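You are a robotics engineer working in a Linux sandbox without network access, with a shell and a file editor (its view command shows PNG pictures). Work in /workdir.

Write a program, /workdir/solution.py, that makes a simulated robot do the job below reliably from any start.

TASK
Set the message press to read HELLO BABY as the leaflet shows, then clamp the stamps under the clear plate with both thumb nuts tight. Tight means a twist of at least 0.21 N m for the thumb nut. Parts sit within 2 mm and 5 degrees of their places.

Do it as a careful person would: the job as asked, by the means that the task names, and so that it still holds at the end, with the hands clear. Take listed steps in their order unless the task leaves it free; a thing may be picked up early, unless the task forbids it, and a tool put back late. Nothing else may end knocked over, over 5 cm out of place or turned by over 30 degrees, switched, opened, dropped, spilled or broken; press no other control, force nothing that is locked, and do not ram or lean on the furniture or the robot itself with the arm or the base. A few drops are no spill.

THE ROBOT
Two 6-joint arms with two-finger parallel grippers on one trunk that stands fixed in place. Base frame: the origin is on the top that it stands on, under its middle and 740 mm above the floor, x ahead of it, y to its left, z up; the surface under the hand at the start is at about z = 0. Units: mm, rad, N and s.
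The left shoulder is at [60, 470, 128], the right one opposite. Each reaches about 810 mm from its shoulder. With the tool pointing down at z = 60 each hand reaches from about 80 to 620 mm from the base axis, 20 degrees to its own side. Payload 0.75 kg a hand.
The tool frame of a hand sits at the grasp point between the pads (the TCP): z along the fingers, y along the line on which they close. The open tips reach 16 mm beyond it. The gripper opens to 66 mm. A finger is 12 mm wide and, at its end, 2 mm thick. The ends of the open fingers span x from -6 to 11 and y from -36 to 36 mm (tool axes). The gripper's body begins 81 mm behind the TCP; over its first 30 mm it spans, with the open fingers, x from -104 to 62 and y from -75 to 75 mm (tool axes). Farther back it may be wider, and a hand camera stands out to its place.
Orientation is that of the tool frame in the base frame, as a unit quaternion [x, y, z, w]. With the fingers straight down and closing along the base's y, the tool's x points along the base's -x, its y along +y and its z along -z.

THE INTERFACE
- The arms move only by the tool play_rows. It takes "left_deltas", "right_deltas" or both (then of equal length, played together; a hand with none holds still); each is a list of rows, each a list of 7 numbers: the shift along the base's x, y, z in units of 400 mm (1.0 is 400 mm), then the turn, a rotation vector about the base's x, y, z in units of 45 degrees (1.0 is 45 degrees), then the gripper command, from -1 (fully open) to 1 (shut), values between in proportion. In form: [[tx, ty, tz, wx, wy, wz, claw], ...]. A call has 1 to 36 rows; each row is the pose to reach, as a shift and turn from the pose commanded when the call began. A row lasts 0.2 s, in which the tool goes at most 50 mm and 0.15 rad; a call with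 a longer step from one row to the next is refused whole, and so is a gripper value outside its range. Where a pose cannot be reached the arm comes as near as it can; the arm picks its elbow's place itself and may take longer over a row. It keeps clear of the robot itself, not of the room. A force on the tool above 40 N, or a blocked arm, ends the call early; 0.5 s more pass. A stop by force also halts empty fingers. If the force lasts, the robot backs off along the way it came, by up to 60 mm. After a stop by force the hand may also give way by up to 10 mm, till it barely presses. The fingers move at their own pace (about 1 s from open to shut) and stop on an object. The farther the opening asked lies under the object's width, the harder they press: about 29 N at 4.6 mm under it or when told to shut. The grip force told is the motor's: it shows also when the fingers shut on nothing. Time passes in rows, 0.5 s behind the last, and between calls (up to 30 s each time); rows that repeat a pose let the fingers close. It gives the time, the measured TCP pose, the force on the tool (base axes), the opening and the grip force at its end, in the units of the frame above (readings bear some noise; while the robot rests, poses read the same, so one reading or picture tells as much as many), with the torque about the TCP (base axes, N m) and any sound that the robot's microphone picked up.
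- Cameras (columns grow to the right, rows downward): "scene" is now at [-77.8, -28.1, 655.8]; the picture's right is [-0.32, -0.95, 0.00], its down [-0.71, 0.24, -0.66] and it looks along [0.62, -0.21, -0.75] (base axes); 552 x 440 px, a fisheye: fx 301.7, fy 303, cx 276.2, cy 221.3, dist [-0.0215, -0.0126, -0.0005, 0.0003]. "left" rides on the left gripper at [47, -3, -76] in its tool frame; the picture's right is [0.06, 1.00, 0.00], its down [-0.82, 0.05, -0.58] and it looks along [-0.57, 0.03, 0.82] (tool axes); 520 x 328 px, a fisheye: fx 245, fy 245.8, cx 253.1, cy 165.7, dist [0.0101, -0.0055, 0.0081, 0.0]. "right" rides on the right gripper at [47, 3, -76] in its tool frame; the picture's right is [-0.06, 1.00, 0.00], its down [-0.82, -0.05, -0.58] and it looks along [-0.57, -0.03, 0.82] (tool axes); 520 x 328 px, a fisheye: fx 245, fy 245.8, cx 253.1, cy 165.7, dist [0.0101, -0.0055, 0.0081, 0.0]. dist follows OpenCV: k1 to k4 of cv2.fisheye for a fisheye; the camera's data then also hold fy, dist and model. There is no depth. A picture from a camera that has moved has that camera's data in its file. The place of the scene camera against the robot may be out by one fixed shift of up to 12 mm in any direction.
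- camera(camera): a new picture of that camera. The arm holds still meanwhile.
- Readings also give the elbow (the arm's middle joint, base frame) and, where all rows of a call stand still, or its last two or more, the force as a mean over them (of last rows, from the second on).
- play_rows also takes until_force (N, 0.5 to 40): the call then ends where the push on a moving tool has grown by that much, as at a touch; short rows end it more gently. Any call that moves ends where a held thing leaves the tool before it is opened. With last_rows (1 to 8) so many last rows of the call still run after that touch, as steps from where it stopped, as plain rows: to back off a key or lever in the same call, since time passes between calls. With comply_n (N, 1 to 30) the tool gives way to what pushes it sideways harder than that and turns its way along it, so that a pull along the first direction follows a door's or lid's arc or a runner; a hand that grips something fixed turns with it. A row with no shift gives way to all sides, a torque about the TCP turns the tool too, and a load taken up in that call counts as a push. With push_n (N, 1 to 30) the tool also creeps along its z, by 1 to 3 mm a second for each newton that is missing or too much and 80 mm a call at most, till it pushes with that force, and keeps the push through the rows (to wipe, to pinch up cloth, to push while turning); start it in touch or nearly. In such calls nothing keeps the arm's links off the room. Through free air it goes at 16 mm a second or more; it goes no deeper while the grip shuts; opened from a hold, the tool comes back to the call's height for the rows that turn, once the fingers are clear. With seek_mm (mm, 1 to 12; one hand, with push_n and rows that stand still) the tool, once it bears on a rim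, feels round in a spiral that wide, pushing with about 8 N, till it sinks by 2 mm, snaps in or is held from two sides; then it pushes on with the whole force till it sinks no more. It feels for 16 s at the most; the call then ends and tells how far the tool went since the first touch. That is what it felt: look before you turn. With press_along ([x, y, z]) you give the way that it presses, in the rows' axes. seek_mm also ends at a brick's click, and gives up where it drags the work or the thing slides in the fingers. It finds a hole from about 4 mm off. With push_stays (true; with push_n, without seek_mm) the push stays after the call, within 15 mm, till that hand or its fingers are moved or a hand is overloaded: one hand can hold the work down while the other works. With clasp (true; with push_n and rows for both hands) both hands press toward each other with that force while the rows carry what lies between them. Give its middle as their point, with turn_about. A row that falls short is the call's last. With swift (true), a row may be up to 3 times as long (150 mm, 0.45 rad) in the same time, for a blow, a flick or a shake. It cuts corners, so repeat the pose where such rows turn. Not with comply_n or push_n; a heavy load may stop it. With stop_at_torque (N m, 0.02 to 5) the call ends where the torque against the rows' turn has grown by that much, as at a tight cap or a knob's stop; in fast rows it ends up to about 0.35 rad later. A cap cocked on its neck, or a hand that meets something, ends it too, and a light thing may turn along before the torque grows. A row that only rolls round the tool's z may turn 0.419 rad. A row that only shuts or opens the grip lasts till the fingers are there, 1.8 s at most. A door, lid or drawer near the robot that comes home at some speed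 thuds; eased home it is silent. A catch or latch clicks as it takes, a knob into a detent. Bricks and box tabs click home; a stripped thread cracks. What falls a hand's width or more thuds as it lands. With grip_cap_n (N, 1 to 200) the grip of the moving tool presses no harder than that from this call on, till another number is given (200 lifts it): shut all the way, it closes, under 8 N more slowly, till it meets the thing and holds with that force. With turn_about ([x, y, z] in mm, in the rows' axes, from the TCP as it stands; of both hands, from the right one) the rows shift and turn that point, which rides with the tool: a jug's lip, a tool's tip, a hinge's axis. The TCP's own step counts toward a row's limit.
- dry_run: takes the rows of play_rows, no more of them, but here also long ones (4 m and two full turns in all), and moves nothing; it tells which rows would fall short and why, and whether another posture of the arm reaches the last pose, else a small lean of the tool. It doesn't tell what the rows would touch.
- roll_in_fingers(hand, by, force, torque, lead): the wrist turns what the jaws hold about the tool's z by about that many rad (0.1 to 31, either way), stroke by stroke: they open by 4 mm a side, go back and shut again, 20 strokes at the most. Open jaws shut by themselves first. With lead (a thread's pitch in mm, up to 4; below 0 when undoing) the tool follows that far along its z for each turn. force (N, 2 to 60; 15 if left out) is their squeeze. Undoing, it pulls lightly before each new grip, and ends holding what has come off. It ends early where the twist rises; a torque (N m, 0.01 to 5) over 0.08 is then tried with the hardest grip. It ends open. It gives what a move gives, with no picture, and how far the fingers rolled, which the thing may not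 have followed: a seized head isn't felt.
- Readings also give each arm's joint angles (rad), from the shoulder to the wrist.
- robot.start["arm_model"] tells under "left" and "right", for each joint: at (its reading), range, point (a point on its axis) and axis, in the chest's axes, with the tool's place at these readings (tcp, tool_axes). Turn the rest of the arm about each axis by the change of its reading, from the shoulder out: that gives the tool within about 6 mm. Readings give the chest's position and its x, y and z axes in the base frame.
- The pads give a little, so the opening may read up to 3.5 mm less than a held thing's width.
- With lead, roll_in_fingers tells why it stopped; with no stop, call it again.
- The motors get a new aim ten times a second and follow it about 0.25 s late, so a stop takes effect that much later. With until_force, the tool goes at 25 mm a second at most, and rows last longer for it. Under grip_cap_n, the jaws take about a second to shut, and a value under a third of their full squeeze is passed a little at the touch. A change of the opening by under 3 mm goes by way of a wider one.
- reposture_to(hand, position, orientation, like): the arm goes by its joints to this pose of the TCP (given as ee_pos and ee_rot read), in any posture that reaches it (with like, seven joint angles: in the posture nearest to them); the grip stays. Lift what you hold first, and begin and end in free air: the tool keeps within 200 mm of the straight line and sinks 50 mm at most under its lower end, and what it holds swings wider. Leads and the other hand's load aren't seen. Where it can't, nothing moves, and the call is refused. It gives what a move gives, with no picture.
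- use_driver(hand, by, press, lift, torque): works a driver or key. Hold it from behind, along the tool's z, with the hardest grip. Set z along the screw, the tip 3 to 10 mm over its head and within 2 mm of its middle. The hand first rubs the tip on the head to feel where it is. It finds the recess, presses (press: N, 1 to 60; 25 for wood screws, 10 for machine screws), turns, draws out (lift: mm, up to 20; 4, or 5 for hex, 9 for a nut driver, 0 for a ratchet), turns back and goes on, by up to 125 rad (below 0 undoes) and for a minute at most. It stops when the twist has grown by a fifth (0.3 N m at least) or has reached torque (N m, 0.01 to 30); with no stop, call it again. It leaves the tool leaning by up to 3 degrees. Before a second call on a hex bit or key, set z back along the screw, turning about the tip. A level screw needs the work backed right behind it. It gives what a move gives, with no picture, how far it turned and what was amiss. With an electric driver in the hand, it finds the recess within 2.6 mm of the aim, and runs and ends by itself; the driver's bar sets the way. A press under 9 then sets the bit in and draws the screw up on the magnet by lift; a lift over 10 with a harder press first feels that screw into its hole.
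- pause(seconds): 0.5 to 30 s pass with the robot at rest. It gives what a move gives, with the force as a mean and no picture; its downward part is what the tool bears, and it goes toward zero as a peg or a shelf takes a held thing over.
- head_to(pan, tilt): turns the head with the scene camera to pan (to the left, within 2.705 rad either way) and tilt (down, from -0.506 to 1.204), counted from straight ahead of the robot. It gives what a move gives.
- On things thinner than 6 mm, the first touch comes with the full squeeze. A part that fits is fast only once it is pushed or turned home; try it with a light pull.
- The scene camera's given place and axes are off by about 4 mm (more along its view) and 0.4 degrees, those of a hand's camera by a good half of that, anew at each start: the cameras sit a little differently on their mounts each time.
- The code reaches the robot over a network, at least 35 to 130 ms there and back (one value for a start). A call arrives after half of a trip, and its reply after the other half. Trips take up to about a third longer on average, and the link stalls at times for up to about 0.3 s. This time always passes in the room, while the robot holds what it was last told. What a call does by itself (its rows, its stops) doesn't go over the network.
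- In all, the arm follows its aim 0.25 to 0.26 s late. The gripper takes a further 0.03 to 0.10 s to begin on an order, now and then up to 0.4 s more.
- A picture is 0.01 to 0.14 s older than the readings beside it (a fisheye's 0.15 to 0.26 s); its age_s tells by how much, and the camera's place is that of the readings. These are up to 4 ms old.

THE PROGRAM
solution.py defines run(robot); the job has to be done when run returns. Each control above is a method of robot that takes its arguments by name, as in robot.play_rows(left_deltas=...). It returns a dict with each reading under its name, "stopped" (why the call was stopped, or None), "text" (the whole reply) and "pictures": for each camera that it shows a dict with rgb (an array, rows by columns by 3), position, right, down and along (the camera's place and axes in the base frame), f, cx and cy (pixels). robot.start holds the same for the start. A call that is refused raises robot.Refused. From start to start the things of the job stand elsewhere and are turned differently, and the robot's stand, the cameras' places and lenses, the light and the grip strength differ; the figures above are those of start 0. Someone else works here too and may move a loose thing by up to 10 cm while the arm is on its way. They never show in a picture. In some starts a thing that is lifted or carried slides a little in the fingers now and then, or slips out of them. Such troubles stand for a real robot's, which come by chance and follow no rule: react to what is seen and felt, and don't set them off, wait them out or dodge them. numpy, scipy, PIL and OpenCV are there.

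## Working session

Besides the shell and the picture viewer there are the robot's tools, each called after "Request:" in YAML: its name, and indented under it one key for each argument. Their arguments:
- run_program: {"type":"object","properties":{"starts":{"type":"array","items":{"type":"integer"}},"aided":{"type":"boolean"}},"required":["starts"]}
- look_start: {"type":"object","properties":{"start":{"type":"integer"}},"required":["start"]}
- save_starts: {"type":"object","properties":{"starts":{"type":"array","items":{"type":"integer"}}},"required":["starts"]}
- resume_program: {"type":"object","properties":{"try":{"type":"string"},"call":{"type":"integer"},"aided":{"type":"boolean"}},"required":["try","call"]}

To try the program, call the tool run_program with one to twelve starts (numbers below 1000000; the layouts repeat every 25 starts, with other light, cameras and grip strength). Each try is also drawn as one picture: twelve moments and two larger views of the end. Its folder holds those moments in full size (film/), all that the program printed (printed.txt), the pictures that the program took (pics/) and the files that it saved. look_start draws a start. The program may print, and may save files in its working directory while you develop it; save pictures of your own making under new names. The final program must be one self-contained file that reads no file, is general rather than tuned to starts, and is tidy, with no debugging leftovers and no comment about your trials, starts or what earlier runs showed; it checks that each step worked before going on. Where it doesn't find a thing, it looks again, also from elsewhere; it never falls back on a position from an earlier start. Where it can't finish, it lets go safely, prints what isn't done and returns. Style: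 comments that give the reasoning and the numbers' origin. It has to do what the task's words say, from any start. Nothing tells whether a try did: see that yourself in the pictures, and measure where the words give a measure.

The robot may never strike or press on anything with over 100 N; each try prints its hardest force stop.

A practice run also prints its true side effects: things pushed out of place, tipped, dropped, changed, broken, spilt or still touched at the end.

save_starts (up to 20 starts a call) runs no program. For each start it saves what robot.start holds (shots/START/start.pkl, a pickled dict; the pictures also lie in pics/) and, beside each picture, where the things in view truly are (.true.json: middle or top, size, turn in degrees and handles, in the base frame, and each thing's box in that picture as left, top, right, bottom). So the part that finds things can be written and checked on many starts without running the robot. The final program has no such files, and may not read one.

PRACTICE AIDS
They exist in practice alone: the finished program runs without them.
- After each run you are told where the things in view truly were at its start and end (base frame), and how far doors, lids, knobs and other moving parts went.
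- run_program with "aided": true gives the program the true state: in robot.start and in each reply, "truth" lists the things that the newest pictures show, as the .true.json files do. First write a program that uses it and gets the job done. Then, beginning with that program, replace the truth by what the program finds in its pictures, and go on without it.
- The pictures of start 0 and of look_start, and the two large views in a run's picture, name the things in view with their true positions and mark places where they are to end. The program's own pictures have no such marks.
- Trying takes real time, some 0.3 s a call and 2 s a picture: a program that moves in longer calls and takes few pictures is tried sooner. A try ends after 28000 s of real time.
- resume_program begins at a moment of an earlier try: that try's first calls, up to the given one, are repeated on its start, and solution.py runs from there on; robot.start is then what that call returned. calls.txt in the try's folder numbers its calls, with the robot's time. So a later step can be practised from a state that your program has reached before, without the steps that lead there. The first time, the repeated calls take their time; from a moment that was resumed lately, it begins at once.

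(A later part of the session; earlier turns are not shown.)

```bash
cd /workdir; cat src/l_place.py src/k_plan.py
```

```text
# ------------------------------------------------------------------ keeping track of the table

class Workplace:
    """The arms, and what is known of the things. All poses lie on the scene camera's map."""

    def __init__(self, robot):
        self.robot = robot
        self.arms = [Arm(robot, name) for name in ("left", "right")]
        for arm in self.arms:
            seat_camera(arm)
        self.things, self.fixed, self.paper, self.trays = [], [], [], []
        self.press, self.lift, self.active, self.lost, self.fallen = None, 0.0, None, None, False

    @property
    def plate(self):
        return next((thing for thing in self.things if isinstance(thing, Plate)), None)

    def boxes(self, *without):
        return self.fixed + [b for thing in self.things if thing not in without for b in thing.boxes()]

    def space(self, arm):
        return Space(arm, self.boxes(arm.load), None if arm.load is None else apply(arm.held, arm.load.outline()))

    def park(self, arm):
        """Beside the table's middle, out of the scene camera's view of it and of the other arm's way."""
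        self.space(arm).travel(pose(arm.shoulder + (230, 0, 100)) @ hand_down(), FULL_OPENING)

    def use(self, arm):
        """One arm works at a time."""
        if self.active not in (None, arm):
            self.park(self.active)
        self.active = arm

    def overview(self, pan):
        self.use(None)
        self.robot.head_to(pan=pan, tilt=1.2 - abs(pan) / 4)
        view = View(self.robot.camera(camera="scene")["pictures"]["scene"])
        view.pose = raised(view.pose, self.lift)
        return view

    def prepare(self):
        for arm in self.arms:
            self.park(arm)
        self.find_fixtures()
        for arm in self.arms:
            self.use(arm)
            calibrate(arm, self.press, self.boxes())
        return True

    def take_inventory(self):
        self.inspect_all(SURE)
        # Things may have been moved meanwhile.
        self.take_stock(self.overview(0.0))
        self.inspect_all(SURE)
        return True

    def find_fixtures(self):
        for pan in (0.0, 0.45, -0.45):
            view = self.overview(pan)
            press = Survey(view).press()
            if press is not None:
                break
        else:
            raise Trouble("the press is not in view")
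        # The press's size in the picture tells the error of the camera's height.
        self.press, self.lift = flat(*press[:2, 3], 0, yaw_of(press)), -press[2, 3]
        view.pose = raised(view.pose, self.lift)
        survey = Survey(view)
        survey.cover(press_boxes(self.press) + robot_boxes(self.arms))
        self.trays, leaflet = survey.trays(), survey.leaflet()
        self.fixed = press_boxes(self.press) + self.trays
        if leaflet is not None:
            self.paper = [leaflet_box(leaflet, 1, 12)]
            self.fixed.append(leaflet_box(leaflet @ flat(-4, 0), 150, 8))
        self.take_stock(view)

    def take_stock(self, view, near=None):
        """Adds what the view shows and is not known yet. A hand's view counts only near the place looked at."""
        survey = Survey(view)
        # The grey of the press can pass for pink, so it is searched only from near, once a stamp or nut has fallen.
        survey.cover(self.paper + robot_boxes(self.arms) + [b for t in self.things if t.placed for b in t.boxes()]
                     + press_boxes(self.press) * (near is None or not self.fallen))
        for strength, kind, p in survey.small_things():
            reached = min(apart(p, pose(arm.shoulder)) for arm in self.arms) < 700 and -140 < p[0, 3] < 680
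            if reached and abs(p[1, 3]) < 600 and (near is None or apart(p, near) < 150) and all(
                    apart(p, thing.middle) > 20 for thing in self.things):
                self.things.append((Nut if kind == "nut" else Stamp)(raised(p, self.floor_at(p)), strength))
        if self.plate is None and (p := survey.plate()) is not None:
            self.things.append(Plate(p))
        note("stock", [(str(t), np.round(t.pose[:2, 3]).tolist(), round(t.strength, 3)) for t in self.things if not t.measured])  # DEV

    def floor_at(self, p):
        """About how high a thing stands there: on the plate, the deck or a pocket's rim, in a tray, or on the table."""
        point = np.array([[*p[:2, 3], 11]])
        if self.plate is not None and self.plate.placed and clearance(point + 25 * UP, self.plate.boxes()) < 2:
            return 40
        return 16 if clearance(point, press_boxes(self.press)) < 0 else 4 if clearance(point, self.trays) < -6 else 0

    def measure(self, thing, view, reach):
        """The pose at which the view shows the thing, within reach of where it was known to be, or None."""
        bottom = corners(moved(thing.pose, thing.body))[:, 2].min()
        p = thing.find(view, np.r_[thing.middle[:2, 3], bottom], reach)
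        note("measure", thing, None if p is None else to_twist(inverse(thing.pose) @ p))  # DEV
        if p is None or any(t is not thing and t.placed and type(t) is type(thing) and
                            np.linalg.norm((t.pose - p)[:3, 3]) < 10 for t in self.things):
            return None
        # Away from the press, the arm's idea of its height is a few mm off; the floor tells better.
        floor = self.floor_at(p @ thing.body[0][0])
        level = resting(p, thing.body, floor)
        thing.pose, thing.measured = level if floor < 10 and abs(level[2, 3] - p[2, 3]) < 6 else p, True
        self.things = [t for t in self.things if t is thing or t.placed or apart(t.middle, thing.middle) > 16]
        return p

    def lose(self, thing, near):
        self.things, self.lost = [t for t in self.things if t is not thing], near

    def doubt(self, *places):
        """The loose things near these places are to be measured anew; what has not been made out is forgotten."""
        for thing in [t for t in self.things if not t.placed and min(apart(t.middle, p) for p in places) < 80]:
            if not thing.measured:
                self.lose(thing, self.lost)
            thing.measured, thing.looks, thing.strength = False, 0, 1.0

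    def look_at(self, target, depth, **ways):
        """A picture of the target from the nearer hand that has a place to take it from, or None."""
        for arm in sorted(self.arms, key=lambda a: apart(pose(target), pose(a.shoulder)) - 30 * (a is self.active)):
            p = self.space(arm).viewpoint(target, depth, **ways)
            if p is not None:
                self.use(arm)
                self.space(arm).travel(p, FULL_OPENING)
                return arm.look()
        return None

    def inspect(self, thing):
        """A close look; each further one is from another side."""
        ways = dict(yaws=[130 * thing.looks + d for d in (0, 40, -40)], leans=(20, 0, 35, -20)) if thing.looks else {}
        thing.looks += 1
        target = thing.middle[:3, 3]
        view = self.look_at(target, 120 if isinstance(thing, Plate) else 85, **ways)
        if view is None or self.measure(thing, view, 18) is not None:
            return
        # A nut that was half hidden looks as faint as a stamp.
        nut = Nut(thing.pose)
        if isinstance(thing, Stamp) and self.measure(nut, view, 18) is not None:
            self.things.append(nut)
        elif thing.looks > 1 if isinstance(thing, Plate) else pink_middle(view, target, 18, 0.04) is None:
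            self.lose(thing, self.lost)

    def inspect_all(self, least):
        while todo := [t for t in self.things if not t.measured and t.looks < 3 and t.strength > least]:
            here = self.press if self.active is None else self.active.pose
            side = 0 if self.active is None else np.sign(self.active.shoulder[1])
            self.inspect(min(todo, key=lambda t: apart(t.pose, here) + 1000 * (t.pose[1, 3] * side < 0)))

    def look_round(self, near):
        view = self.look_at(near[:3, 3] * (1, 1, 0), 170)
        if view is None:
            return
        # Taking stock masks the placed things, and the plate or a nut may have fallen onto just those.
        self.take_stock(copy.copy(view), near)
        if self.plate is None and (p := find_fallen_plate(view, near)) is not None:
            self.things.append(Plate(p))
        for strength, kind, p in Survey(view).small_things(ON_PLATE):
            known = any(isinstance(thing, Nut) and apart(p, thing.pose) < 20 for thing in self.things)
            if kind == "nut" and not known and self.floor_at(p) > DECK:
                self.things.append(Nut(raised(p, ON_PLATE + 5), strength))

    def searches(self):
        """Ever wider ways to look for what is missing; each gives how faint a patch is then worth a close look."""
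        if self.lost is not None:
            near, self.lost = self.lost, None
            self.look_round(near)
        yield SURE
        for pan in (0.0, 0.6, -0.6):
            self.take_stock(self.overview(pan))
            yield SURE
        # The letter of a lying stamp was read at a slant, and may be another.
        for thing in self.things:
            if thing.lying:
                thing.letter, thing.doubted = None, True
        yield SURE
        self.fallen = True
        for x, y in [self.press[:2, 3], *((x, y) for y in (400, 200, 0, -200, -400) for x in (60, 260, 460))]:
            self.look_round(flat(x, y))
            yield SURE
        yield 0.0

    def provide(self, kind, letter):
        """The loose things of this kind and letter, or else the lying stamps that hide theirs.

        One that has fallen onto the press is in the way there, so it goes before all others.
        """
        for least in self.searches():
            self.inspect_all(least)
            loose = [t for t in self.things
                     if isinstance(t, kind) and t.measured and not t.placed and t.letter in (letter, None)]
            if loose:
                return [t for t in loose if self.floor_at(t.middle) > 10] or [t for t in loose if t.letter] or loose
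        return []


# ------------------------------------------------------------------ choosing the arm, the grasp and a place to regrasp

HOVER = 27.0        # from this far above a grasp the camera sees the thing between the fingers
RELAY_COST = 3.0    # putting down and regrasping: worse than a lean of 12 degrees, better than one of 25
SPOTS = [flat(x, y) for x in range(60, 481, 20) for y in range(-420, 421, 20)]

# One carry, to the thing's seat (final) or to a place on the table.
Move = collections.namedtuple("Move", "cost arm grasp opening end final")


def lean_cost(tool):
    """The hand's body meets the table at a lean of 57 degrees toward its camera, or of 41 away from it."""
    lean = math.acos(np.clip(-tool[2, 2], -1, 1)) / DEG
    return 0.5 * (lean / 12) ** 2 if lean < (56 if tool[2, 0] < 0 else 42) else np.inf


def effort(space, p, grasp):
    """(cost, opening of the fingers) to take or leave a thing at p with this grasp."""
    tool, best = p @ grasp.tool, (np.inf, None)
    q = space.arm.joints_for(tool, 0.1) if lean_cost(tool) < np.inf else None
    above = None if q is None else space.arm.joints_for(raised(tool, HOVER), 0.07)
    if above is None:
        return best
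    cost = lean_cost(tool) + 0.05 * abs(q[5]) + 4 * max(0, 0.6 + space.arm.link.crank - above[2])
    for play, drawback in ((15, 0), (10, 0.6), (7, 2)):
        room, body = space.gaps(q, grasp.width + play)
        if room > 1.5 and body > 5:
            best = min(best, (cost + drawback + max(0, 4.5 - room) + 0.1 * max(0, 30 - body), grasp.width + play))
        if room > 4.5:
            break
    return best


def cheapest(p, options, bound):
    """(cost, option) of the best of the options (cost so far, space, grasp), sorted by cost, at p."""
    best = (bound, None)
    for option in options:
        cost, space, grasp = option[:3]
        if cost + lean_cost(p @ grasp.tool) < best[0]:
            best = min(best, (cost + effort(space, p, grasp)[0], option), key=lambda found: found[0])
    return best


def stances(thing):
    """The ways in which a thing can rest on the table, upright first."""
    tips = ((90, 0, 0), (-90, 0, 0), (0, 90, 0), (0, -90, 0), (180, 0, 0)) if isinstance(thing, Stamp) else ()
    tipped = [pose(axes=rot(np.array(tip) * DEG)) @ inverse(HEAD[0]) for tip in tips]
    return [np.eye(4)] + [resting(p, thing.body, 0) for p in tipped]


def free_spots(thing, boxes, stance, detour):
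    """(cost, pose) of places on the table with room round the thing, the cheapest first."""
    outline = apply(stance, thing.outline())
    inner = np.abs(outline[:, :2]).max(axis=0).min()
    ranked = [(detour(spot) + 0.04 * max(0, 40 - room), spot) for spot in SPOTS
              if (room := clearance(apply(spot, [(0, 0, 5), (0, 0, 25)]), boxes) - inner) > 14]
    for cost, spot in sorted(ranked, key=lambda item: item[0]):
        for yaw in range(0, 360, 30):
            p = spot @ flat(0, 0, 0, yaw * DEG)
            if clearance(apply(p, outline), boxes) > 12:
                yield cost, p @ stance


def regrasp(thing, seat, stance, starts, ends, boxes, best):
    """A move that is cheaper than best, if there is one, to a spot where one of the ends can take the thing on."""
    least = [min((cost + lean_cost(stance @ grasp.tool) for cost, _, grasp, *_ in options), default=np.inf)
             for options in (starts, ends)]
    for cost, p in free_spots(thing, boxes, stance, lambda spot: 0.002 * (apart(spot, thing.pose) + apart(spot, seat))):
        cost += RELAY_COST
        if cost + least[0] + min(least[1], 40) >= best.cost - 0.3:
            break
        # Where none can, the thing is at least brought nearer.
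        cost += cheapest(p, ends, min(40 + 0.05 * apart(p, seat), best.cost - cost - least[0]))[0]
        first, option = cheapest(p, starts, best.cost - cost - 0.01)
        if option is not None:
            best = Move(cost + first, option[1].arm, option[2], option[3], p, False)
    return best


def plan(thing, seat, arms, boxes, active):
    """The first move of the cheapest way to bring a thing to its seat; its cost is infinite if there is none."""
    starts, ends, flips, best = [], [], [], Move(np.inf, *[None] * 5)
    for space, grasp in itertools.product([Space(arm, boxes) for arm in arms], thing.grasps):
        start, opening = effort(space, thing.pose, grasp)
        start += 0.5 * (space.arm is not active) + 12 * thing.failed[space.arm.name, id(grasp)]
        end, goal = min(((grasp.drawback + effort(space, p, grasp)[0], p) for p in thing.alike(seat)
                         if grasp.drawback < np.inf), key=lambda found: found[0], default=(np.inf, None))
        starts.append((start, space, grasp, opening))
        ends.append((end, space, grasp))
        flips.append((lean_cost(grasp.tool), space, grasp))
        if start + end < best.cost:
            best = Move(start + end, space.arm, grasp, opening, goal, True)
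    starts, ends, flips = (sorted((option for option in options if option[0] < np.inf), key=lambda option: option[0])
                           for options in (starts, ends, flips))
    boxes = boxes + robot_boxes(arms)
    best = regrasp(thing, seat, np.eye(4), starts, ends, boxes, best) if ends else best
    if best.cost == np.inf and thing.lying:
        # A stamp that cannot be stood up from where it lies is first laid on a side in the open.
        for side in stances(thing)[1:]:
            best = regrasp(thing, seat, side, starts, flips, boxes, best)
    return best
```

```bash
cd /workdir; cat src/e_arm.py src/c_models.py; cat vw.py
```

```text
# ------------------------------------------------------------------ moving a soft arm

FULL_OPENING = 66.0
ROW_MM, ROW_RAD = 42.0, 0.125       # a full step; the robot takes 50 mm and 0.15 rad a row
READING_ERROR = 1.3e-3              # the joints are read in steps of 1.5 mrad


class Arm:
    """One arm with its camera. Poses are where the tool truly is, as far as the camera has shown."""

    def __init__(self, robot, name):
        self.robot, self.name = robot, name
        self.link = Linkage(robot.start["arm_model"][name], np.array(robot.start["chest position"]))
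        self.reply = robot.start
        self.q = self.reading()
        # A joint moves only once its aim leads it by this much (rad); the first guess is refined on the way.
        self.friction = np.array([4.2, 10.0, 8.5, 3.0, 3.0, 4.0]) * 1e-3
        self.way = np.zeros(6)
        self.doubt = np.array([np.full(6, 0.005 ** 2), np.zeros(6), (0.2 * self.friction) ** 2])
        self.aim = self.aim_for(self.q, self.way)
        self.asked, self.touching = FULL_OPENING, False
        self.load, self.held = None, None       # what the fingers hold, and its pose in the tool's frame
        self.idle = [0.13]                      # twists read while the wrist rolled freely, in N m
        self.errors = np.zeros(10)
        self.base = np.eye(4)           # the robot's base frame on the scene camera's map
        self.mount = inverse(self.link.forward(self.q)) @ View(robot.start["pictures"][name]).pose

    def reading(self):
        return np.array(self.reply[self.name + "_joint angles"])[JOINTS]

    @property
    def opening(self):
        return self.reply[self.name + "_grip_width"]

    @property
    def pose(self):
        return self.pose_at(self.q)

    @property
    def held_up(self):
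        """How far the hand stays above where it was sent, in mm."""
        return self.pose_at(self.reading())[2, 3] - self.pose[2, 3]

    @property
    def bears(self):
        """Whether the hand presses on something: on a free way down, the joints' friction reads as 4.5 N at most."""
        return self.reply[self.name + "_ft_force"][2] > 6

    @property
    def rolled(self):
        return self.link.hand * self.q[5]

    @property
    def twist(self):
        """The torque against a clockwise roll, the wrist's own friction included."""
        return self.reply[self.name + "_moment"][2]

    @property
    def shoulder(self):
        return apply(self.base, self.link.shoulder)

    def bend(self, q):
        """True minus read joint angles: six offsets, and four gives that grow with the load."""
        (upper, fore, twist, hand), errors = self.link.loads(q), self.errors
        return errors[:6] + (0, errors[6] * upper + errors[7] * fore, errors[8] * (fore - 1), errors[9] * twist,
                             errors[9] * hand, 0)

    def pose_at(self, q):
        return self.base @ self.link.forward(q + self.bend(q))

    def takes(self, q, margin):
        """Whether q keeps a margin from the joints' limits, and from a straight elbow or wrist."""
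        inside = np.all((q > self.link.limits[:, 0] + margin) & (q < self.link.limits[:, 1] - margin))
        return inside and q[2] - self.link.crank > 0.16 + 2 * margin and q[4] > 0.1 + 2 * margin and abs(q[3]) < 1.7

    def joints_for(self, p, margin=0.06):
        """The readings that put the tool at p, or None."""
        q = self.link.backward(inverse(self.base) @ p)
        if q is None:
            return None
        q = q - self.bend(q)
        return q if self.takes(q, margin) else None

    def lead(self, q, way):
        """How much of each joint's friction its aim has to make up for; the shoulder's grows with its load."""
        return way * (1, 0.6 + 0.75 * abs(self.link.loads(q)[0]), 1, 1, 1, 1)

    def aim_for(self, q, way):
        """The command that holds the joints at q: against their sag, and against the friction of their last way."""
        upper, fore, twist, hand = self.link.loads(q)
        sag = np.array([0, 15 * upper + 7.5 * fore, 11 * fore, 8 * twist, 10 * hand, 0]) * 1e-3
        return self.link.forward(q - sag + self.friction * self.lead(q, way))

    def straight(self, start, p):
        """Joint path along a straight line of the tool, or None."""
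        first = self.pose_at(start)
        shift, turn = p[:3, 3] - first[:3, 3], rotvec(p[:3, :3] @ first[:3, :3].T)
        count = 1 + int(max(np.linalg.norm(shift) / 15, np.linalg.norm(turn) / 0.1))
        path = [start]
        for share in np.arange(1, count + 1) / count:
            q = self.joints_for(pose(first[:3, 3] + share * shift, rot(share * turn) @ first[:3, :3]), 0.02)
            if q is None or np.abs(q - path[-1]).max() > 0.6:
                return None
            path.append(q)
        return path[1:]

    def go(self, *poses, **options):
        """Moves in straight lines through the poses."""
        path = [self.q]
        for p in poses:
            part = self.straight(path[-1], p)
            if part is None:
                raise Trouble(f"the {self.name} arm does not reach {np.round(p[:3, 3])}")
            path += part
        self.follow(path, **options)

    def lower(self, p):
        """Comes down to p. Gives how far above it the hand stays, in mm.

        At its full length the arm may land 10 mm off, so it aims high and makes up the rest by its readings.
        """
        self.go(raised(p, 14))
        self.go(raised(p, 2), touching=True)
        for step in range(5):
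            gap = (self.pose - p)[2, 3] + self.held_up
            note("  lower", gap, self.held_up, self.reply[self.name + "_ft_force"][2])  # DEV
            if gap < 1.2 or self.bears or step == 4:
                return gap
            self.go(raised(self.pose, -min(gap, 6)), touching=True)

    def follow(self, path, **options):
        """Moves along a joint path, easing in and out so that the joints do not swing past its end."""
        frames = [self.link.forward(q) for q in path]
        steps = [to_twist(inverse(a) @ b) for a, b in zip(frames, frames[1:])]
        length = np.cumsum([0] + [1e-6 + max(np.linalg.norm(s[:3]) / ROW_MM, np.linalg.norm(s[3:]) / ROW_RAD)
                                  for s in steps])
        marks, step = [length[-1]], 0.06
        while marks[-1] > step:
            marks.append(marks[-1] - step)
            step = min(2.2 * step, 1, 0.3 + 0.5 * marks[-1])
        self.play([np.array([np.interp(mark, length, joint) for joint in np.transpose(path)]) for mark in marks[::-1]],
                  **options)

    def roll(self, angle, step, **options):
        """Rolls the wrist alone to this angle, counted clockwise from above, by up to step a row."""
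        goal = np.r_[self.q[:5], self.link.hand * angle]
        self.play(np.linspace(self.q, goal, 2 + int(abs(angle - self.rolled) / step))[1:], rest=2, **options)

    def rows(self, aims):
        return {self.name + "_deltas": [[*map(float, (a[:3, 3] - self.aim[:3, 3]) / 400),
                                         *map(float, rotvec(a[:3, :3] @ self.aim[:3, :3].T) / (45 * DEG)),
                                         1 - 2 * self.asked / FULL_OPENING] for a in aims]}

    def play(self, path, opening=None, touching=False, rest=1, **options):
        """Plays one row for each joint vector. With touching, the hand may be held back by what it meets."""
        self.asked = self.asked if opening is None else opening
        before, way_before, q, aims = self.q, self.way, self.q, [self.aim]
        for after in path:
            self.way = np.where(np.abs(after - q) > 2e-4, np.sign(after - q), self.way)
            q, last = after, aims[-1]
            step = to_twist(inverse(last) @ self.aim_for(q, self.way))
            most = 0.147 if np.abs(step[:5]).max() > 1e-6 else 0.415        # a pure roll may be faster
            parts = 1 + int(max(np.linalg.norm(step[:3]) / 49, np.linalg.norm(step[3:]) / most))
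            aims += [last @ from_twist(step * (i + 1) / parts) for i in range(parts)]
        aims = aims[1:] + aims[-1:] * rest
        for first in range(0, len(aims), 36):
            self.reply = self.robot.play_rows(**self.rows(aims[first:first + 36]), **options)
            self.aim = aims[first:first + 36][-1]
            if self.reply["stopped"] or "out of reach" in self.reply["text"]:
                self.lose_track()
                raise Trouble(f"the {self.name} arm was stopped: {self.reply['stopped'] or 'out of reach'}")
        self.touching = touching
        if touching:
            self.q = q
        else:
            self.settle(q, self.lead(q, self.way) - self.lead(before, way_before), np.linalg.norm(q - before))

    def settle(self, planned, turned, travel):
        """A Kalman filter for each joint weighs plan against reading, and learns the friction from reversals."""
        place, both, friction = self.doubt
        place = place + 2 * turned * both + turned ** 2 * friction + 0.0004 ** 2 + (0.006 * min(travel, 1)) ** 2
        both = both + turned * friction
        surprise, total = self.reading() - planned, place + READING_ERROR ** 2
        self.q = self.reading() + np.clip((place / total - 1) * surprise, -0.0025, 0.0025)
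        self.friction = np.clip(self.friction - both / total * np.clip(surprise, -0.006, 0.006), 1e-3, 0.02)
        self.doubt = np.array([place - place ** 2 / total, both - place * both / total,
                               friction - both ** 2 / total + 0.0001 ** 2])
        self.aim = self.aim_for(self.q, self.way)

    def lose_track(self):
        """After a stop or one of the robot's own routines, the command lies near the readings."""
        self.q, self.way = self.reading(), np.zeros(6)
        self.aim = self.aim_for(self.q, self.way)
        self.doubt[:2] = ((0.02 ** 2,), (0,))

    def grip(self, opening, **options):
        """Moves only the fingers; such a row lasts till they are there."""
        self.asked = opening
        row = [0.0] * 6 + [1 - 2 * opening / FULL_OPENING]
        self.reply = self.robot.play_rows(**{self.name + "_deltas": [row, row]}, **options)

    def look(self):
        """A picture of the hand's camera, placed by the joints and with the fingers masked."""
        view = View(self.robot.camera(camera=self.name)["pictures"][self.name])
        view.pose = self.pose_at(self.reading() if self.touching else self.q) @ self.mount
        self.mask_fingers(view, self.opening)
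        return view

    def mask_fingers(self, view, opening):
        mask = np.zeros(view.grey.shape, np.uint8)
        for side in (1, -1):
            points = np.vstack([finger_slice(opening, side, back) for back in range(0, 60, 6)])
            outline = view.project(apply(inverse(self.mount), points))
            cv2.fillConvexPoly(mask, cv2.convexHull(outline.round().astype(np.int32)), 1)
        view.covered = view.covered | (cv2.dilate(mask, np.ones((7, 7), np.uint8)) > 0)

# ------------------------------------------------------------------ the things, in mm
# All sizes were measured in close pictures from the hand cameras.

# A fingertip ends 16.6 mm beyond the TCP and its middle lies 3.3 mm toward the camera.
TIPS = np.array([3.3, 0.0, 16.6])


def finger_lines(opening):
    """The three straight outlines of each finger that the hand's camera sees (tool frame)."""
    outlines = (((7.3, 0.05, 16.6), (1.7, 0.05, 16.6), 1.2), ((-5.7, 1.2, 4.8), (-17.8, 4.6, -28.8), 3),
                ((15.4, 17.3, -18.6), (10.2, 6.9, 6.6), 2.3))
    samples = []
    for side in (1, -1):
        for a, b, pitch in outlines:
            ends = (np.array([a, b]) + (0, opening / 2, 0)) * (1, side, 1)
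            samples.append(lines(ends[::side], DARK, pitch, margin=0))
    return np.vstack(samples)


def finger_slice(opening, side, back):
    """Corners of a finger's cross-section so far behind its tip."""
    half, inner, outer = 4.9 + 0.36 * back, opening / 2 + 0.1 * back, opening / 2 + 2.8 + 0.41 * back
    narrow = 4.9 + 0.21 * back
    return np.array([(TIPS[0] + x, side * y, TIPS[2] - back)
                     for x, y in ((-half, inner), (half, inner), (narrow, outer), (-narrow, outer))])


@functools.cache
def hand_points(opening):
    """Points all over the fingers, the gripper's cross-shaped body, its camera and the wrist (tool frame)."""
    slices = [finger_slice(opening, side, back) for side in (1, -1) for back in (0, 4, 8, 13, 20, 30, 45, 65)]
    fingers = np.vstack(slices + [(s + np.roll(s, 1, axis=0)) / 2 for s in slices])
    body = [(x, y, z) for xs, ys, zs in (((-30, 0, 30), range(-75, 76, 15), (-81, -111)),
                                         (np.linspace(-104, 62, 11), (-25, 0, 25), (-81, -111)),
                                         ((35, 62), (-22, 0, 22), (-68,)),
                                         ((-35, 0, 35), (-35, 0, 35), (-145, -180, -215)))
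            for x in xs for y in ys for z in zs]
    return np.vstack([fingers, body])


# A stamp's frame lies under its foot; x is the letter's up and y its left.
HEAD = box(np.eye(4), (-12.85, -10.75, 5), (12.85, 10.75, 22))
FOOT = box(np.eye(4), (-9, -6.5, 0), (9, 6.5, 5))
FACE = 22.0

# Each letter's strokes, as (right, up) from the middle of the face.
LETTERS = {
    "A": [[(-6.2, -8.3), (0, 8.3), (6.2, -8.3)], [(-4.2, -3.1), (4.2, -3.1)]],
    "B": [[(-5.2, 0), (2.3, 0), (4.7, 2.2), (4.7, 6.1), (2.3, 8.3), (-5.2, 8.3), (-5.2, -8.3), (2.6, -8.3),
           (5.7, -6), (5.7, -2.3), (2.3, 0)]],
    "E": [[(5.2, 8.3), (-5.2, 8.3), (-5.2, -8.3), (5.2, -8.3)], [(-5.2, 0), (3.1, 0)]],
    "F": [[(5.2, 8.3), (-5.2, 8.3), (-5.2, -8.3)], [(-5.2, 0), (3.1, 0)]],
    "H": [[(-5.2, 8.3), (-5.2, -8.3)], [(5.2, 8.3), (5.2, -8.3)], [(-5.2, 0), (5.2, 0)]],
    "L": [[(-5.2, 8.3), (-5.2, -8.3), (5.2, -8.3)]],
    "O": [[(-2.6, 8.3), (2.6, 8.3), (5.7, 5), (5.7, -5), (2.6, -8.3), (-2.6, -8.3), (-5.7, -5), (-5.7, 5),
           (-2.6, 8.3)]],
    "R": [[(-5.2, -8.3), (-5.2, 8.3), (2.6, 8.3), (5.2, 6.1), (5.2, 2.4), (2.6, 0.2), (-5.2, 0.2)],
          [(-0.3, 0.2), (5.3, -8.3)]],
    "V": [[(-6.2, 8.3), (0, -8.3), (6.2, 8.3)]],
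    "Y": [[(-5.7, 8.3), (0, 0), (5.7, 8.3)], [(0, 0), (0, -8.3)]],
}


def strokes(letter):
    """A letter's strokes in the stamp's frame; they print 3 % smaller than drawn above."""
    return [np.array([(0.967 * up, -0.972 * right, FACE) for right, up in stroke])
            for stroke in LETTERS.get(letter, ())]


def edges(block, pitch):
    middle, (x, y, z) = block
    uprights = [lines([(a * x, b * y, -z), (a * x, b * y, z)], STEP, pitch, 2) for a in (1, -1) for b in (1, -1)]
    return placed(middle, np.vstack([rectangle(x, y, side * z, STEP, pitch, 2) for side in (1, -1)] + uprights))


@functools.cache
def stamp_lines(letter, foot=False):
    """The head's edges and the letter's strokes; the foot shows only on a stamp that has tipped over."""
    parts = [edges(HEAD, 2.5)] + [lines(stroke, INK, 1.5, 1.3) for stroke in strokes(letter)]
    return np.vstack(parts + [edges(FOOT, 2)[edges(FOOT, 2)[:, 2] < 4.9]] * foot)


# The press's frame lies on the table under its middle, with x away from the robot.
DECK, SEAT = 22.0, 11.0         # heights of the deck, and of a seated stamp's lowest point
POCKETS = [(21.95, (2 - i) * 25.57) for i in range(5)] + [(-21.95, (1.5 - i) * 25.57) for i in range(4)]


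def press_lines(eye, letters=()):
    """The deck, its brackets, the (pocket, letter)s set so far and the other pockets, seen from eye (press frame)."""
    samples = [rectangle(43.95, 100, DECK, STEP, 5, 4)]
    for at, letter in letters:
        face = stamp_lines(letter)[stamp_lines(letter)[:, 2] > FACE - 0.1]
        samples.append(placed(flat(*at, SEAT), face[::2]))
    for at in sorted(set(POCKETS) - dict(letters).keys()):
        ledge = rectangle(10.9, 9.3, DECK - 7.9, DARK, 4.5, 2, at)
        rays = eye - ledge[:, :3]
        hiding = (rays[:, 0] * ledge[:, 4] - rays[:, 1] * ledge[:, 3]) / rays[:, 2] * 7.9
        samples += [rectangle(13.2, 11.4, DECK, DARK, 4.5, 3, at), ledge[hiding < 1.4]]
    bracket = np.array([(44.5, 76), (54.95, 76), (54.95, 112), (24, 112), (24, 100.5)])
    for signs in itertools.product((1, -1), repeat=2):
        samples.append(lines(np.c_[bracket * signs, np.full(5, DECK - 1.9)], STEP, 5, 2))
    return np.vstack(samples)


def facing(samples, eye):
    """Which samples of a level outline lie on its side toward the eye."""
    rays = eye - samples[:, :3]
    return rays[:, 0] * samples[:, 4] > rays[:, 1] * samples[:, 3]


# The plate's frame lies under its middle, with y along it as on the press.
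STUDS = [(0, 84), (0, -84)]
KNOB, KNOB_RIM = box(np.eye(4), (-12, -12, 19), (12, 12, 35)), 31.3
SHEET = box(np.eye(4), (-39, -99, 0), (39, 99, 5))
ON_PLATE = 38.5         # the height of the seated plate's top, and so of a tight nut's underside


def plate_lines(eye, dark=False):
    """The outlines of sheet and knob. Flat on the table the sheet looks dark; elsewhere only its tint shows."""
    knob = circle(14, KNOB_RIM, TEAL, 28), circle(13.4, 18.7, TEAL, 28)
    sheet = [rectangle(39.2, 99, 1, STEP, 5, 8) if dark else rectangle(40, 100.3, z, CLEAR, 5, 8) for z in (4.7, 0.3)]
    return np.vstack([ring[facing(ring, eye) == near] for rings in (sheet, knob) for near, ring in enumerate(rings)])


# A nut is a disc with eight lobes, one of them along x, on a narrower hub.
def nut_lines(eye):
    def ring(z, kind):
        angles = (np.arange(8)[:, None] * 45 + (-15, -7, 0, 7, 15)).ravel() * DEG + np.array([[0], [0.01]])
        radii = 13.25 + 1.1 * np.abs(np.cos(4 * angles))
        at, ahead = np.stack([radii * np.cos(angles), radii * np.sin(angles), np.full(angles.shape, z)], axis=-1)
        return np.c_[at, unit(ahead - at), np.full(len(at), kind)]

    near = facing(ring(15, PINK), eye)
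    return np.vstack([ring(15, PINK)[~near], ring(15, STEP)[near], ring(5, PINK)[near], circle(3.14, 15, DARK, 12)])


def press_boxes(p):
    """The base plate, the deck in its brackets, and the two studs on their posts."""
    posts = [box(p @ flat(*at), (-r, -r, 0), (r, r, top)) for at in STUDS for r, top in ((9, 33), (3, 49))]
    return [box(p, (-64, -122, 0), (64, 122, 8)), box(p, (-55, -112, 0), (55, 112, 20)),
            box(p, (-44, -100, 0), (44, 100, DECK))] + posts


def leaflet_box(p, depth, margin=0):
    """The leaflet is 420 mm wide and leans back by 193 mm over 265 mm; p lies on its lower edge."""
    return box(p @ pose(axes=rot((0, math.atan2(193, 265), 0))), (0, -210 - margin, 0), (depth, 210 + margin, 328))


# The robot's own parts: the mast leans back from its collar and flange; an arm's base has a housing behind it.
FLANGE = column(flat(0, 0), 40, 0, 60) + column(flat(0, 0), 52, 0, 30)
MAST = FLANGE + column(pose((0, 0, 70), rot((0, -0.3, 0))), 29, -20, 450)


def base_boxes(shoulder):
    p = flat(*shoulder[:2])
    return column(p, 78, 0, 175) + column(p, 105, 0, 20) + [box(p, (-200, -55, 0), (0, 55, 75))]
"""dev: rebuild the Views of a run"""
import os; os.environ['OMP_NUM_THREADS']='1'
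from core import *; import core,pickle,sys
from mont import mont
np.set_printoptions(linewidth=220,suppress=True,precision=2)
core.note=lambda *a:None
class Fake:
    def __init__(s,st): s.start=st
class Run:
    def __init__(s,d):
        s.L=pickle.load(open(f'runs/{d}/log.pkl','rb'));s.D=pickle.load(open(f'runs/{d}/views.pkl','rb'));s.press=s.D['press'];s.n=len(s.D['views'])
    def arm(s,i):
        d=s.D['views'][i];a=Arm(Fake(s.L[0][2]),d['arm']);a.mount,a.q,a.base,a.errors=d['mount'],d['q'],d['base'],d['errors'];return a
    def view(s,i):
        d=s.D['views'][i];v=View(s.L[d['call']][2]['pictures'][d['arm']]);v.pose=d['pose'];s.arm(i).mask_fingers(v,d['opening']);return v
    def truth(s):
        T={}
        for n,k,r in s.L:
            for t in r.get('truth',[]): T[(t['name'],tuple(t['centre']))]=t
        return list(T.values())
def draw(v,samples_list=(),crop=None,s=1,label=None):
    im=np.clip(v.rgb[...,::-1],0,255).astype(np.uint8);x0=y0=0
    if crop is not None:
        c,r=crop;x0,y0=int(c[0])-r,int(c[1])-r;im=cv2.copyMakeBorder(im,400,400,400,400,0)[y0+400:y0+400+2*r,x0+400:x0+400+2*r]
    im=cv2.resize(im,None,fx=s,fy=s,interpolation=cv2.INTER_CUBIC)
    for pts,col in samples_list:
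        for u in v.project(pts[:,:3]): cv2.circle(im,(int((u[0]-x0+.5)*s),int((u[1]-y0+.5)*s)),1,col,-1)
    if label: cv2.putText(im,label,(3,14),0,.45,(0,0,255),1)
    return im
if __name__=='__main__':
    R=Run(sys.argv[1]);sc=float(sys.argv[2]);cols=int(sys.argv[3])
    mont([draw(R.view(int(i)),s=sc,label=i) for i in sys.argv[4:]],'v/a.png',1,cols)
```

```bash
cd /workdir; cat src/b_view.py; ls runs | tail -30; ls runs/038_start141 | head; grep -n "nut" runs/038_start141/printed.txt | tail -60
```

```text
# ------------------------------------------------------------------ pictures and outline fitting

STEP, INK, TEAL, PINK, DARK, CLEAR = range(6)      # what a picture shows across a line of a model


def lines(path, kind, pitch, margin=1.5, closed=False):
    """Samples (place, direction, kind) along a polyline; blur rounds corners, so they are left out."""
    path = np.asarray(path, float)
    samples = []
    for a, b in zip(path, np.roll(path, -1, axis=0) if closed else path[1:]):
        length = np.linalg.norm(b - a)
        inner = max(length - 2 * margin, 0.0)
        count = int(inner / pitch) + 1
        for s in (np.arange(count) + 0.5) / count * inner + (length - inner) / 2:
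            samples.append(np.r_[a + (b - a) * s / length, (b - a) / length, kind])
    return np.array(samples)


def rectangle(half_x, half_y, z, kind, pitch, margin=1.5, at=(0, 0)):
    path = [(at[0] + sx * half_x, at[1] + sy * half_y, z) for sx, sy in ((1, 1), (-1, 1), (-1, -1), (1, -1))]
    return lines(path, kind, pitch, margin, closed=True)


def circle(radius, z, kind, count, at=(0, 0)):
    a = np.arange(count) * 2 * math.pi / count
    c, s, zero = np.cos(a), np.sin(a), np.zeros(count)
    return np.c_[at[0] + radius * c, at[1] + radius * s, zero + z, -s, c, zero, zero + kind]


def placed(p, samples):
    return np.c_[apply(p, samples[:, :3]), samples[:, 3:6] @ p[:3, :3].T, samples[:, 6]]


class View:
    """A picture with its lens, the camera's pose, and a mask of what the fingers cover."""

    def __init__(self, picture):
        self.focal = np.array([picture["f"], picture.get("fy", picture["f"])])
        self.centre = np.array([picture["cx"], picture["cy"]])
        self.bend = np.asarray(picture.get("dist", np.zeros(4)), float)
        axes = np.array([picture["right"], picture["down"], picture["along"]], float).T
        u, _, vt = np.linalg.svd(axes)
        self.pose = pose(picture["position"], u @ vt)
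        self.rgb = np.asarray(picture["rgb"], np.float32)
        red, green, blue = np.moveaxis(self.rgb, 2, 0)
        self.grey = self.rgb.mean(axis=2)
        self.layers = np.dstack([self.grey, red - green, blue - green])
        self.size = np.array(self.grey.shape[::-1])
        # The fisheye leaves the corners of the picture black.
        black = ndimage.binary_opening(self.rgb.max(axis=2) < 14, iterations=2)
        self.covered = ndimage.binary_dilation(black, iterations=4)

    def ground(self):
        """The commonest colour of a hand's picture is the table's."""
        return np.median(self.rgb[~self.covered], axis=0)

    def _bent(self, angle):
        return angle * (1 + sum(k * angle ** (2 * i + 2) for i, k in enumerate(self.bend)))

    def project(self, points):
        """Pixels of points in the camera's frame."""
        radius = np.hypot(points[..., 0], points[..., 1]) + 1e-9
        angle = np.minimum(np.arctan2(radius, points[..., 2]), 1.5)
        return points[..., :2] * (self._bent(angle) / radius)[..., None] * self.focal + self.centre

    def pixels(self, points):
        """Pixels of points in the base frame."""
        return self.project(apply(inverse(self.pose), points))

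    def rays(self, pixels):
        plane = (np.asarray(pixels, float) - self.centre) / self.focal
        bent = np.linalg.norm(plane, axis=-1) + 1e-9
        angle = bent
        for _ in range(5):
            angle = angle * bent / self._bent(angle)
        return np.concatenate([plane * (np.sin(angle) / bent)[..., None], np.cos(angle)[..., None]], axis=-1)

    def on_level(self, pixels, height):
        """Where the pixels' rays meet a level plane."""
        rays = self.rays(pixels) @ self.pose[:3, :3].T
        return self.pose[:3, 3] + rays * ((height - self.pose[2, 3]) / np.minimum(rays[..., 2], -1e-3))[..., None]

    def sample(self, image, pixels):
        grid = pixels.astype(np.float32).reshape(-1, pixels.shape[-2], 2)
        values = cv2.remap(image, grid, None, cv2.INTER_LINEAR, borderMode=cv2.BORDER_REPLICATE)
        return values.reshape(pixels.shape[:-1] + image.shape[2:])

    def shows(self, pixels):
        inside = np.all((pixels > 2) & (pixels < self.size - 3), axis=-1)
        columns, rows = np.moveaxis(np.clip(np.round(pixels), 0, self.size - 1).astype(int), -1, 0)
        return inside & ~self.covered[rows, columns]

    def answers(self, samples, reach):
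        """How strongly the picture shows each sample's (camera frame) line, at offsets across it."""
        points, directions, kind = samples[:, :3], samples[:, 3:6], samples[:, 6]
        at = self.project(points)
        along = unit(self.project(points + 0.3 * directions) - at)
        normal = np.c_[along[:, 1], -along[:, 0]]       # to the left, where a signed outline has its inside
        offsets = np.arange(-reach - 4, reach + 4.1, 0.5)
        track = at[:, None] + normal[:, None] * offsets[None, :, None]
        profile = sum(self.sample(self.layers, track + side * along[:, None]) for side in (-1, 0, 1)) / 3
        slope = ndimage.gaussian_filter1d(profile, 1.3 + reach / 10, axis=1, order=1) * 2
        answer = np.sqrt(slope[..., 0] ** 2 + 2 * (slope[..., 1:] ** 2).sum(axis=2))
        answer[kind == TEAL] = -2 * slope[kind == TEAL, :, 1]
        answer[kind == PINK] = slope[kind == PINK, :, 1]
        answer[kind == DARK] = -slope[kind == DARK, :, 0]
        if np.any(kind == CLEAR):
            # The clear plate takes about 4 % of the red from what lies under it; far stronger steps are not its edge.
            tint = profile[kind == CLEAR, :, 1] / (profile[kind == CLEAR, :, 0] + 8)
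            faint = -1000 * ndimage.gaussian_filter1d(tint, 1.8 + reach / 10, axis=1, order=1)
            answer[kind == CLEAR] = faint * (ndimage.maximum_filter1d(np.abs(faint), 11, axis=1) < 22)
        if np.any(kind == INK):
            # An ink stroke is 1.7 mm wide: the filter is matched to its width in this picture.
            width = 1.7 * self.focal[0] / np.linalg.norm(points[kind == INK], axis=1).mean()
            sigma = max(0.9, 0.35 * width)
            bend = ndimage.gaussian_filter1d(profile[kind == INK, :, 0], 2 * sigma, axis=1, order=2)
            answer[kind == INK] = 4 * sigma * bend
        return at, normal, offsets[7:-7], answer[:, 7:-7]

    def slopes(self, p, local, normal):
        """How far each point moves along its normal, in pixels, per mm and rad of the model's pose."""
        points = apply(p, local)
        at = self.project(points)
        slope = np.stack([np.einsum("ij,ij->i", self.project(points + 0.05 * axis) - at, normal) / 0.05
                          for axis in p[:3, :3].T], axis=1)
        return np.c_[slope, np.cross(local, slope)]

    def fit(self, samples, guess, prior, reaches=(6, 2, 2), own=(), others=(), start=None):
        """Moves a model (its pose in the camera's frame) till its lines lie on the picture's.

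        prior is the information on the guess; own (model frame) and others (camera frame) are boxes
        that may hide lines. Each reach is how many pixels are searched across the lines in one round.
        """
        p, result = guess if start is None else start, Fit(guess, np.zeros((6, 6)), 0.0, 0)
        for reach in reaches:
            points = apply(p, samples[:, :3])
            seen = samples[self.shows(self.project(points)) & ~hidden(points, moved(p, own) + list(others))]
            if len(seen) < 6:
                break
            at, normal, offsets, answer = self.answers(placed(p, seen), reach)
            jacobian, off = self.slopes(p, seen[:, :3], normal), to_twist(inverse(guess) @ p)
            if reach > 3:
                p = p @ from_twist(best_step(answer, offsets, jacobian, prior, off))
                continue
            shift, weight = nearest_peaks(answer, offsets)
            step = np.zeros(6)
            for _ in range(5):
                # Cauchy weights; neighbouring samples err alike, so each counts as good to 0.7 pixel.
                miss = shift - jacobian @ step
                trust = weight / (1 + (miss / (0.25 * reach)) ** 2) / 0.7 ** 2
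                information = jacobian.T @ (jacobian * trust[:, None])
                step += np.linalg.solve(information + prior, jacobian.T @ (trust * miss) - prior @ (off + step))
            p = p @ from_twist(step)
            result = Fit(p, information, float(np.mean(weight * np.exp(-0.5 * (miss / 0.8) ** 2))), len(seen))
        return result


def best_step(answer, offsets, jacobian, prior, off):
    """Random search for the step that most lines favour together, so that no single one traps the fit."""
    merit = np.clip(answer, -3, 30)
    merit = np.pad(merit / (np.abs(merit) + 8), ((0, 0), (1, 1)))
    # Steps are drawn from the prior, narrowed so that the lines stay within the offsets searched.
    width = np.linalg.inv(prior + jacobian.T @ jacobian / len(jacobian) * (2.5 / offsets[-1]) ** 2)
    middle, random, best = np.zeros(6), np.random.default_rng(0), (-np.inf, None)
    for _ in range(5):
        steps = middle + random.standard_normal((800, 6)) @ np.linalg.cholesky(width).T
        steps[0] = middle if best[1] is None else best[1]
        places = np.clip(np.round((steps @ jacobian.T - offsets[0]) * 2).astype(int) + 1, 0, merit.shape[1] - 1)
        scores = merit[np.arange(len(merit)), places].sum(axis=1)
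        scores -= 0.5 * np.einsum("ij,jk,ik->i", steps + off, prior, steps + off)
        top = steps[np.argsort(-scores)[:20]]
        best, middle = (scores.max(), top[0]), top[:5].mean(axis=0)
        width = 0.2 * width + 0.8 * np.cov(top.T)
    return best[1]


def nearest_peaks(answer, offsets):
    """The offset of the likeliest line for each sample, and a weight (zero: none found)."""
    peaks = (answer[:, 1:-1] >= answer[:, :-2]) & (answer[:, 1:-1] > answer[:, 2:])
    merit = peaks * np.sqrt(np.clip(answer[:, 1:-1], 0, 25)) * np.exp(-0.5 * (offsets[1:-1] / (0.6 * offsets[-1])) ** 2)
    best, rows = merit.argmax(axis=1) + 1, np.arange(len(answer))
    before, top, after = answer[rows, best - 1], answer[rows, best], answer[rows, best + 1]
    shift = offsets[best] + np.clip(0.25 * (before - after) / (before - 2 * top + after - 1e-9), -0.5, 0.5)
    # The grain gives slopes of about 1 grey level a pixel; from 6 on an edge counts in full.
    return shift, np.clip((top - 1.2) / 5, 0, 1) * (merit.max(axis=1) > 0)


class Fit:
    """A fitted pose, its information matrix, the share of lines that agree, and how many were in view."""

    def __init__(self, p, information, quality, count):
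        self.pose, self.information, self.quality, self.count = p, information, quality, count

028_start137
028_start138
028_start139
028_start140
028_start141
028_start142
028_start143
028_start144
028_start145
029_start138
030_start138
031_start146
031_start147
031_start148
031_start149
031_start150
031_start151
031_start152
031_start153
031_start154
031_start155
031_start156
031_start157
032_start148
033_start148
034_start148
035_start140
036_start143
037_start141
038_start141
calls.txt
check.pkl
film
film.png
log.pkl
notes.txt
pics
printed.txt
solution.py
views.pkl
2:the nut is not seen in its place
3:the nut at y = 84 withstands 0.40 N m
5:the nut is not seen in its place
6:the nut is no longer where it was
7:the nut is no longer where it was
8:the nut is no longer where it was
9:the nut is no longer where it was
10:the nut is no longer where it was
11:the nut is no longer where it was
12:the nut is no longer where it was
13:the nut is no longer where it was
14:the nut is no longer where it was
15:the nut is no longer where it was
16:the nut is no longer where it was
17:the nut is no longer where it was
18:the nut is no longer where it was
19:the nut is no longer where it was
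20:the nut is no longer where it was
21:the nut is no longer where it was
22:the nut is no longer where it was
23:the nut is no longer where it was
24:the nut is no longer where it was
25:the nut is no longer where it was
26:the nut is no longer where it was
27:not done: the nut is not in its place
```

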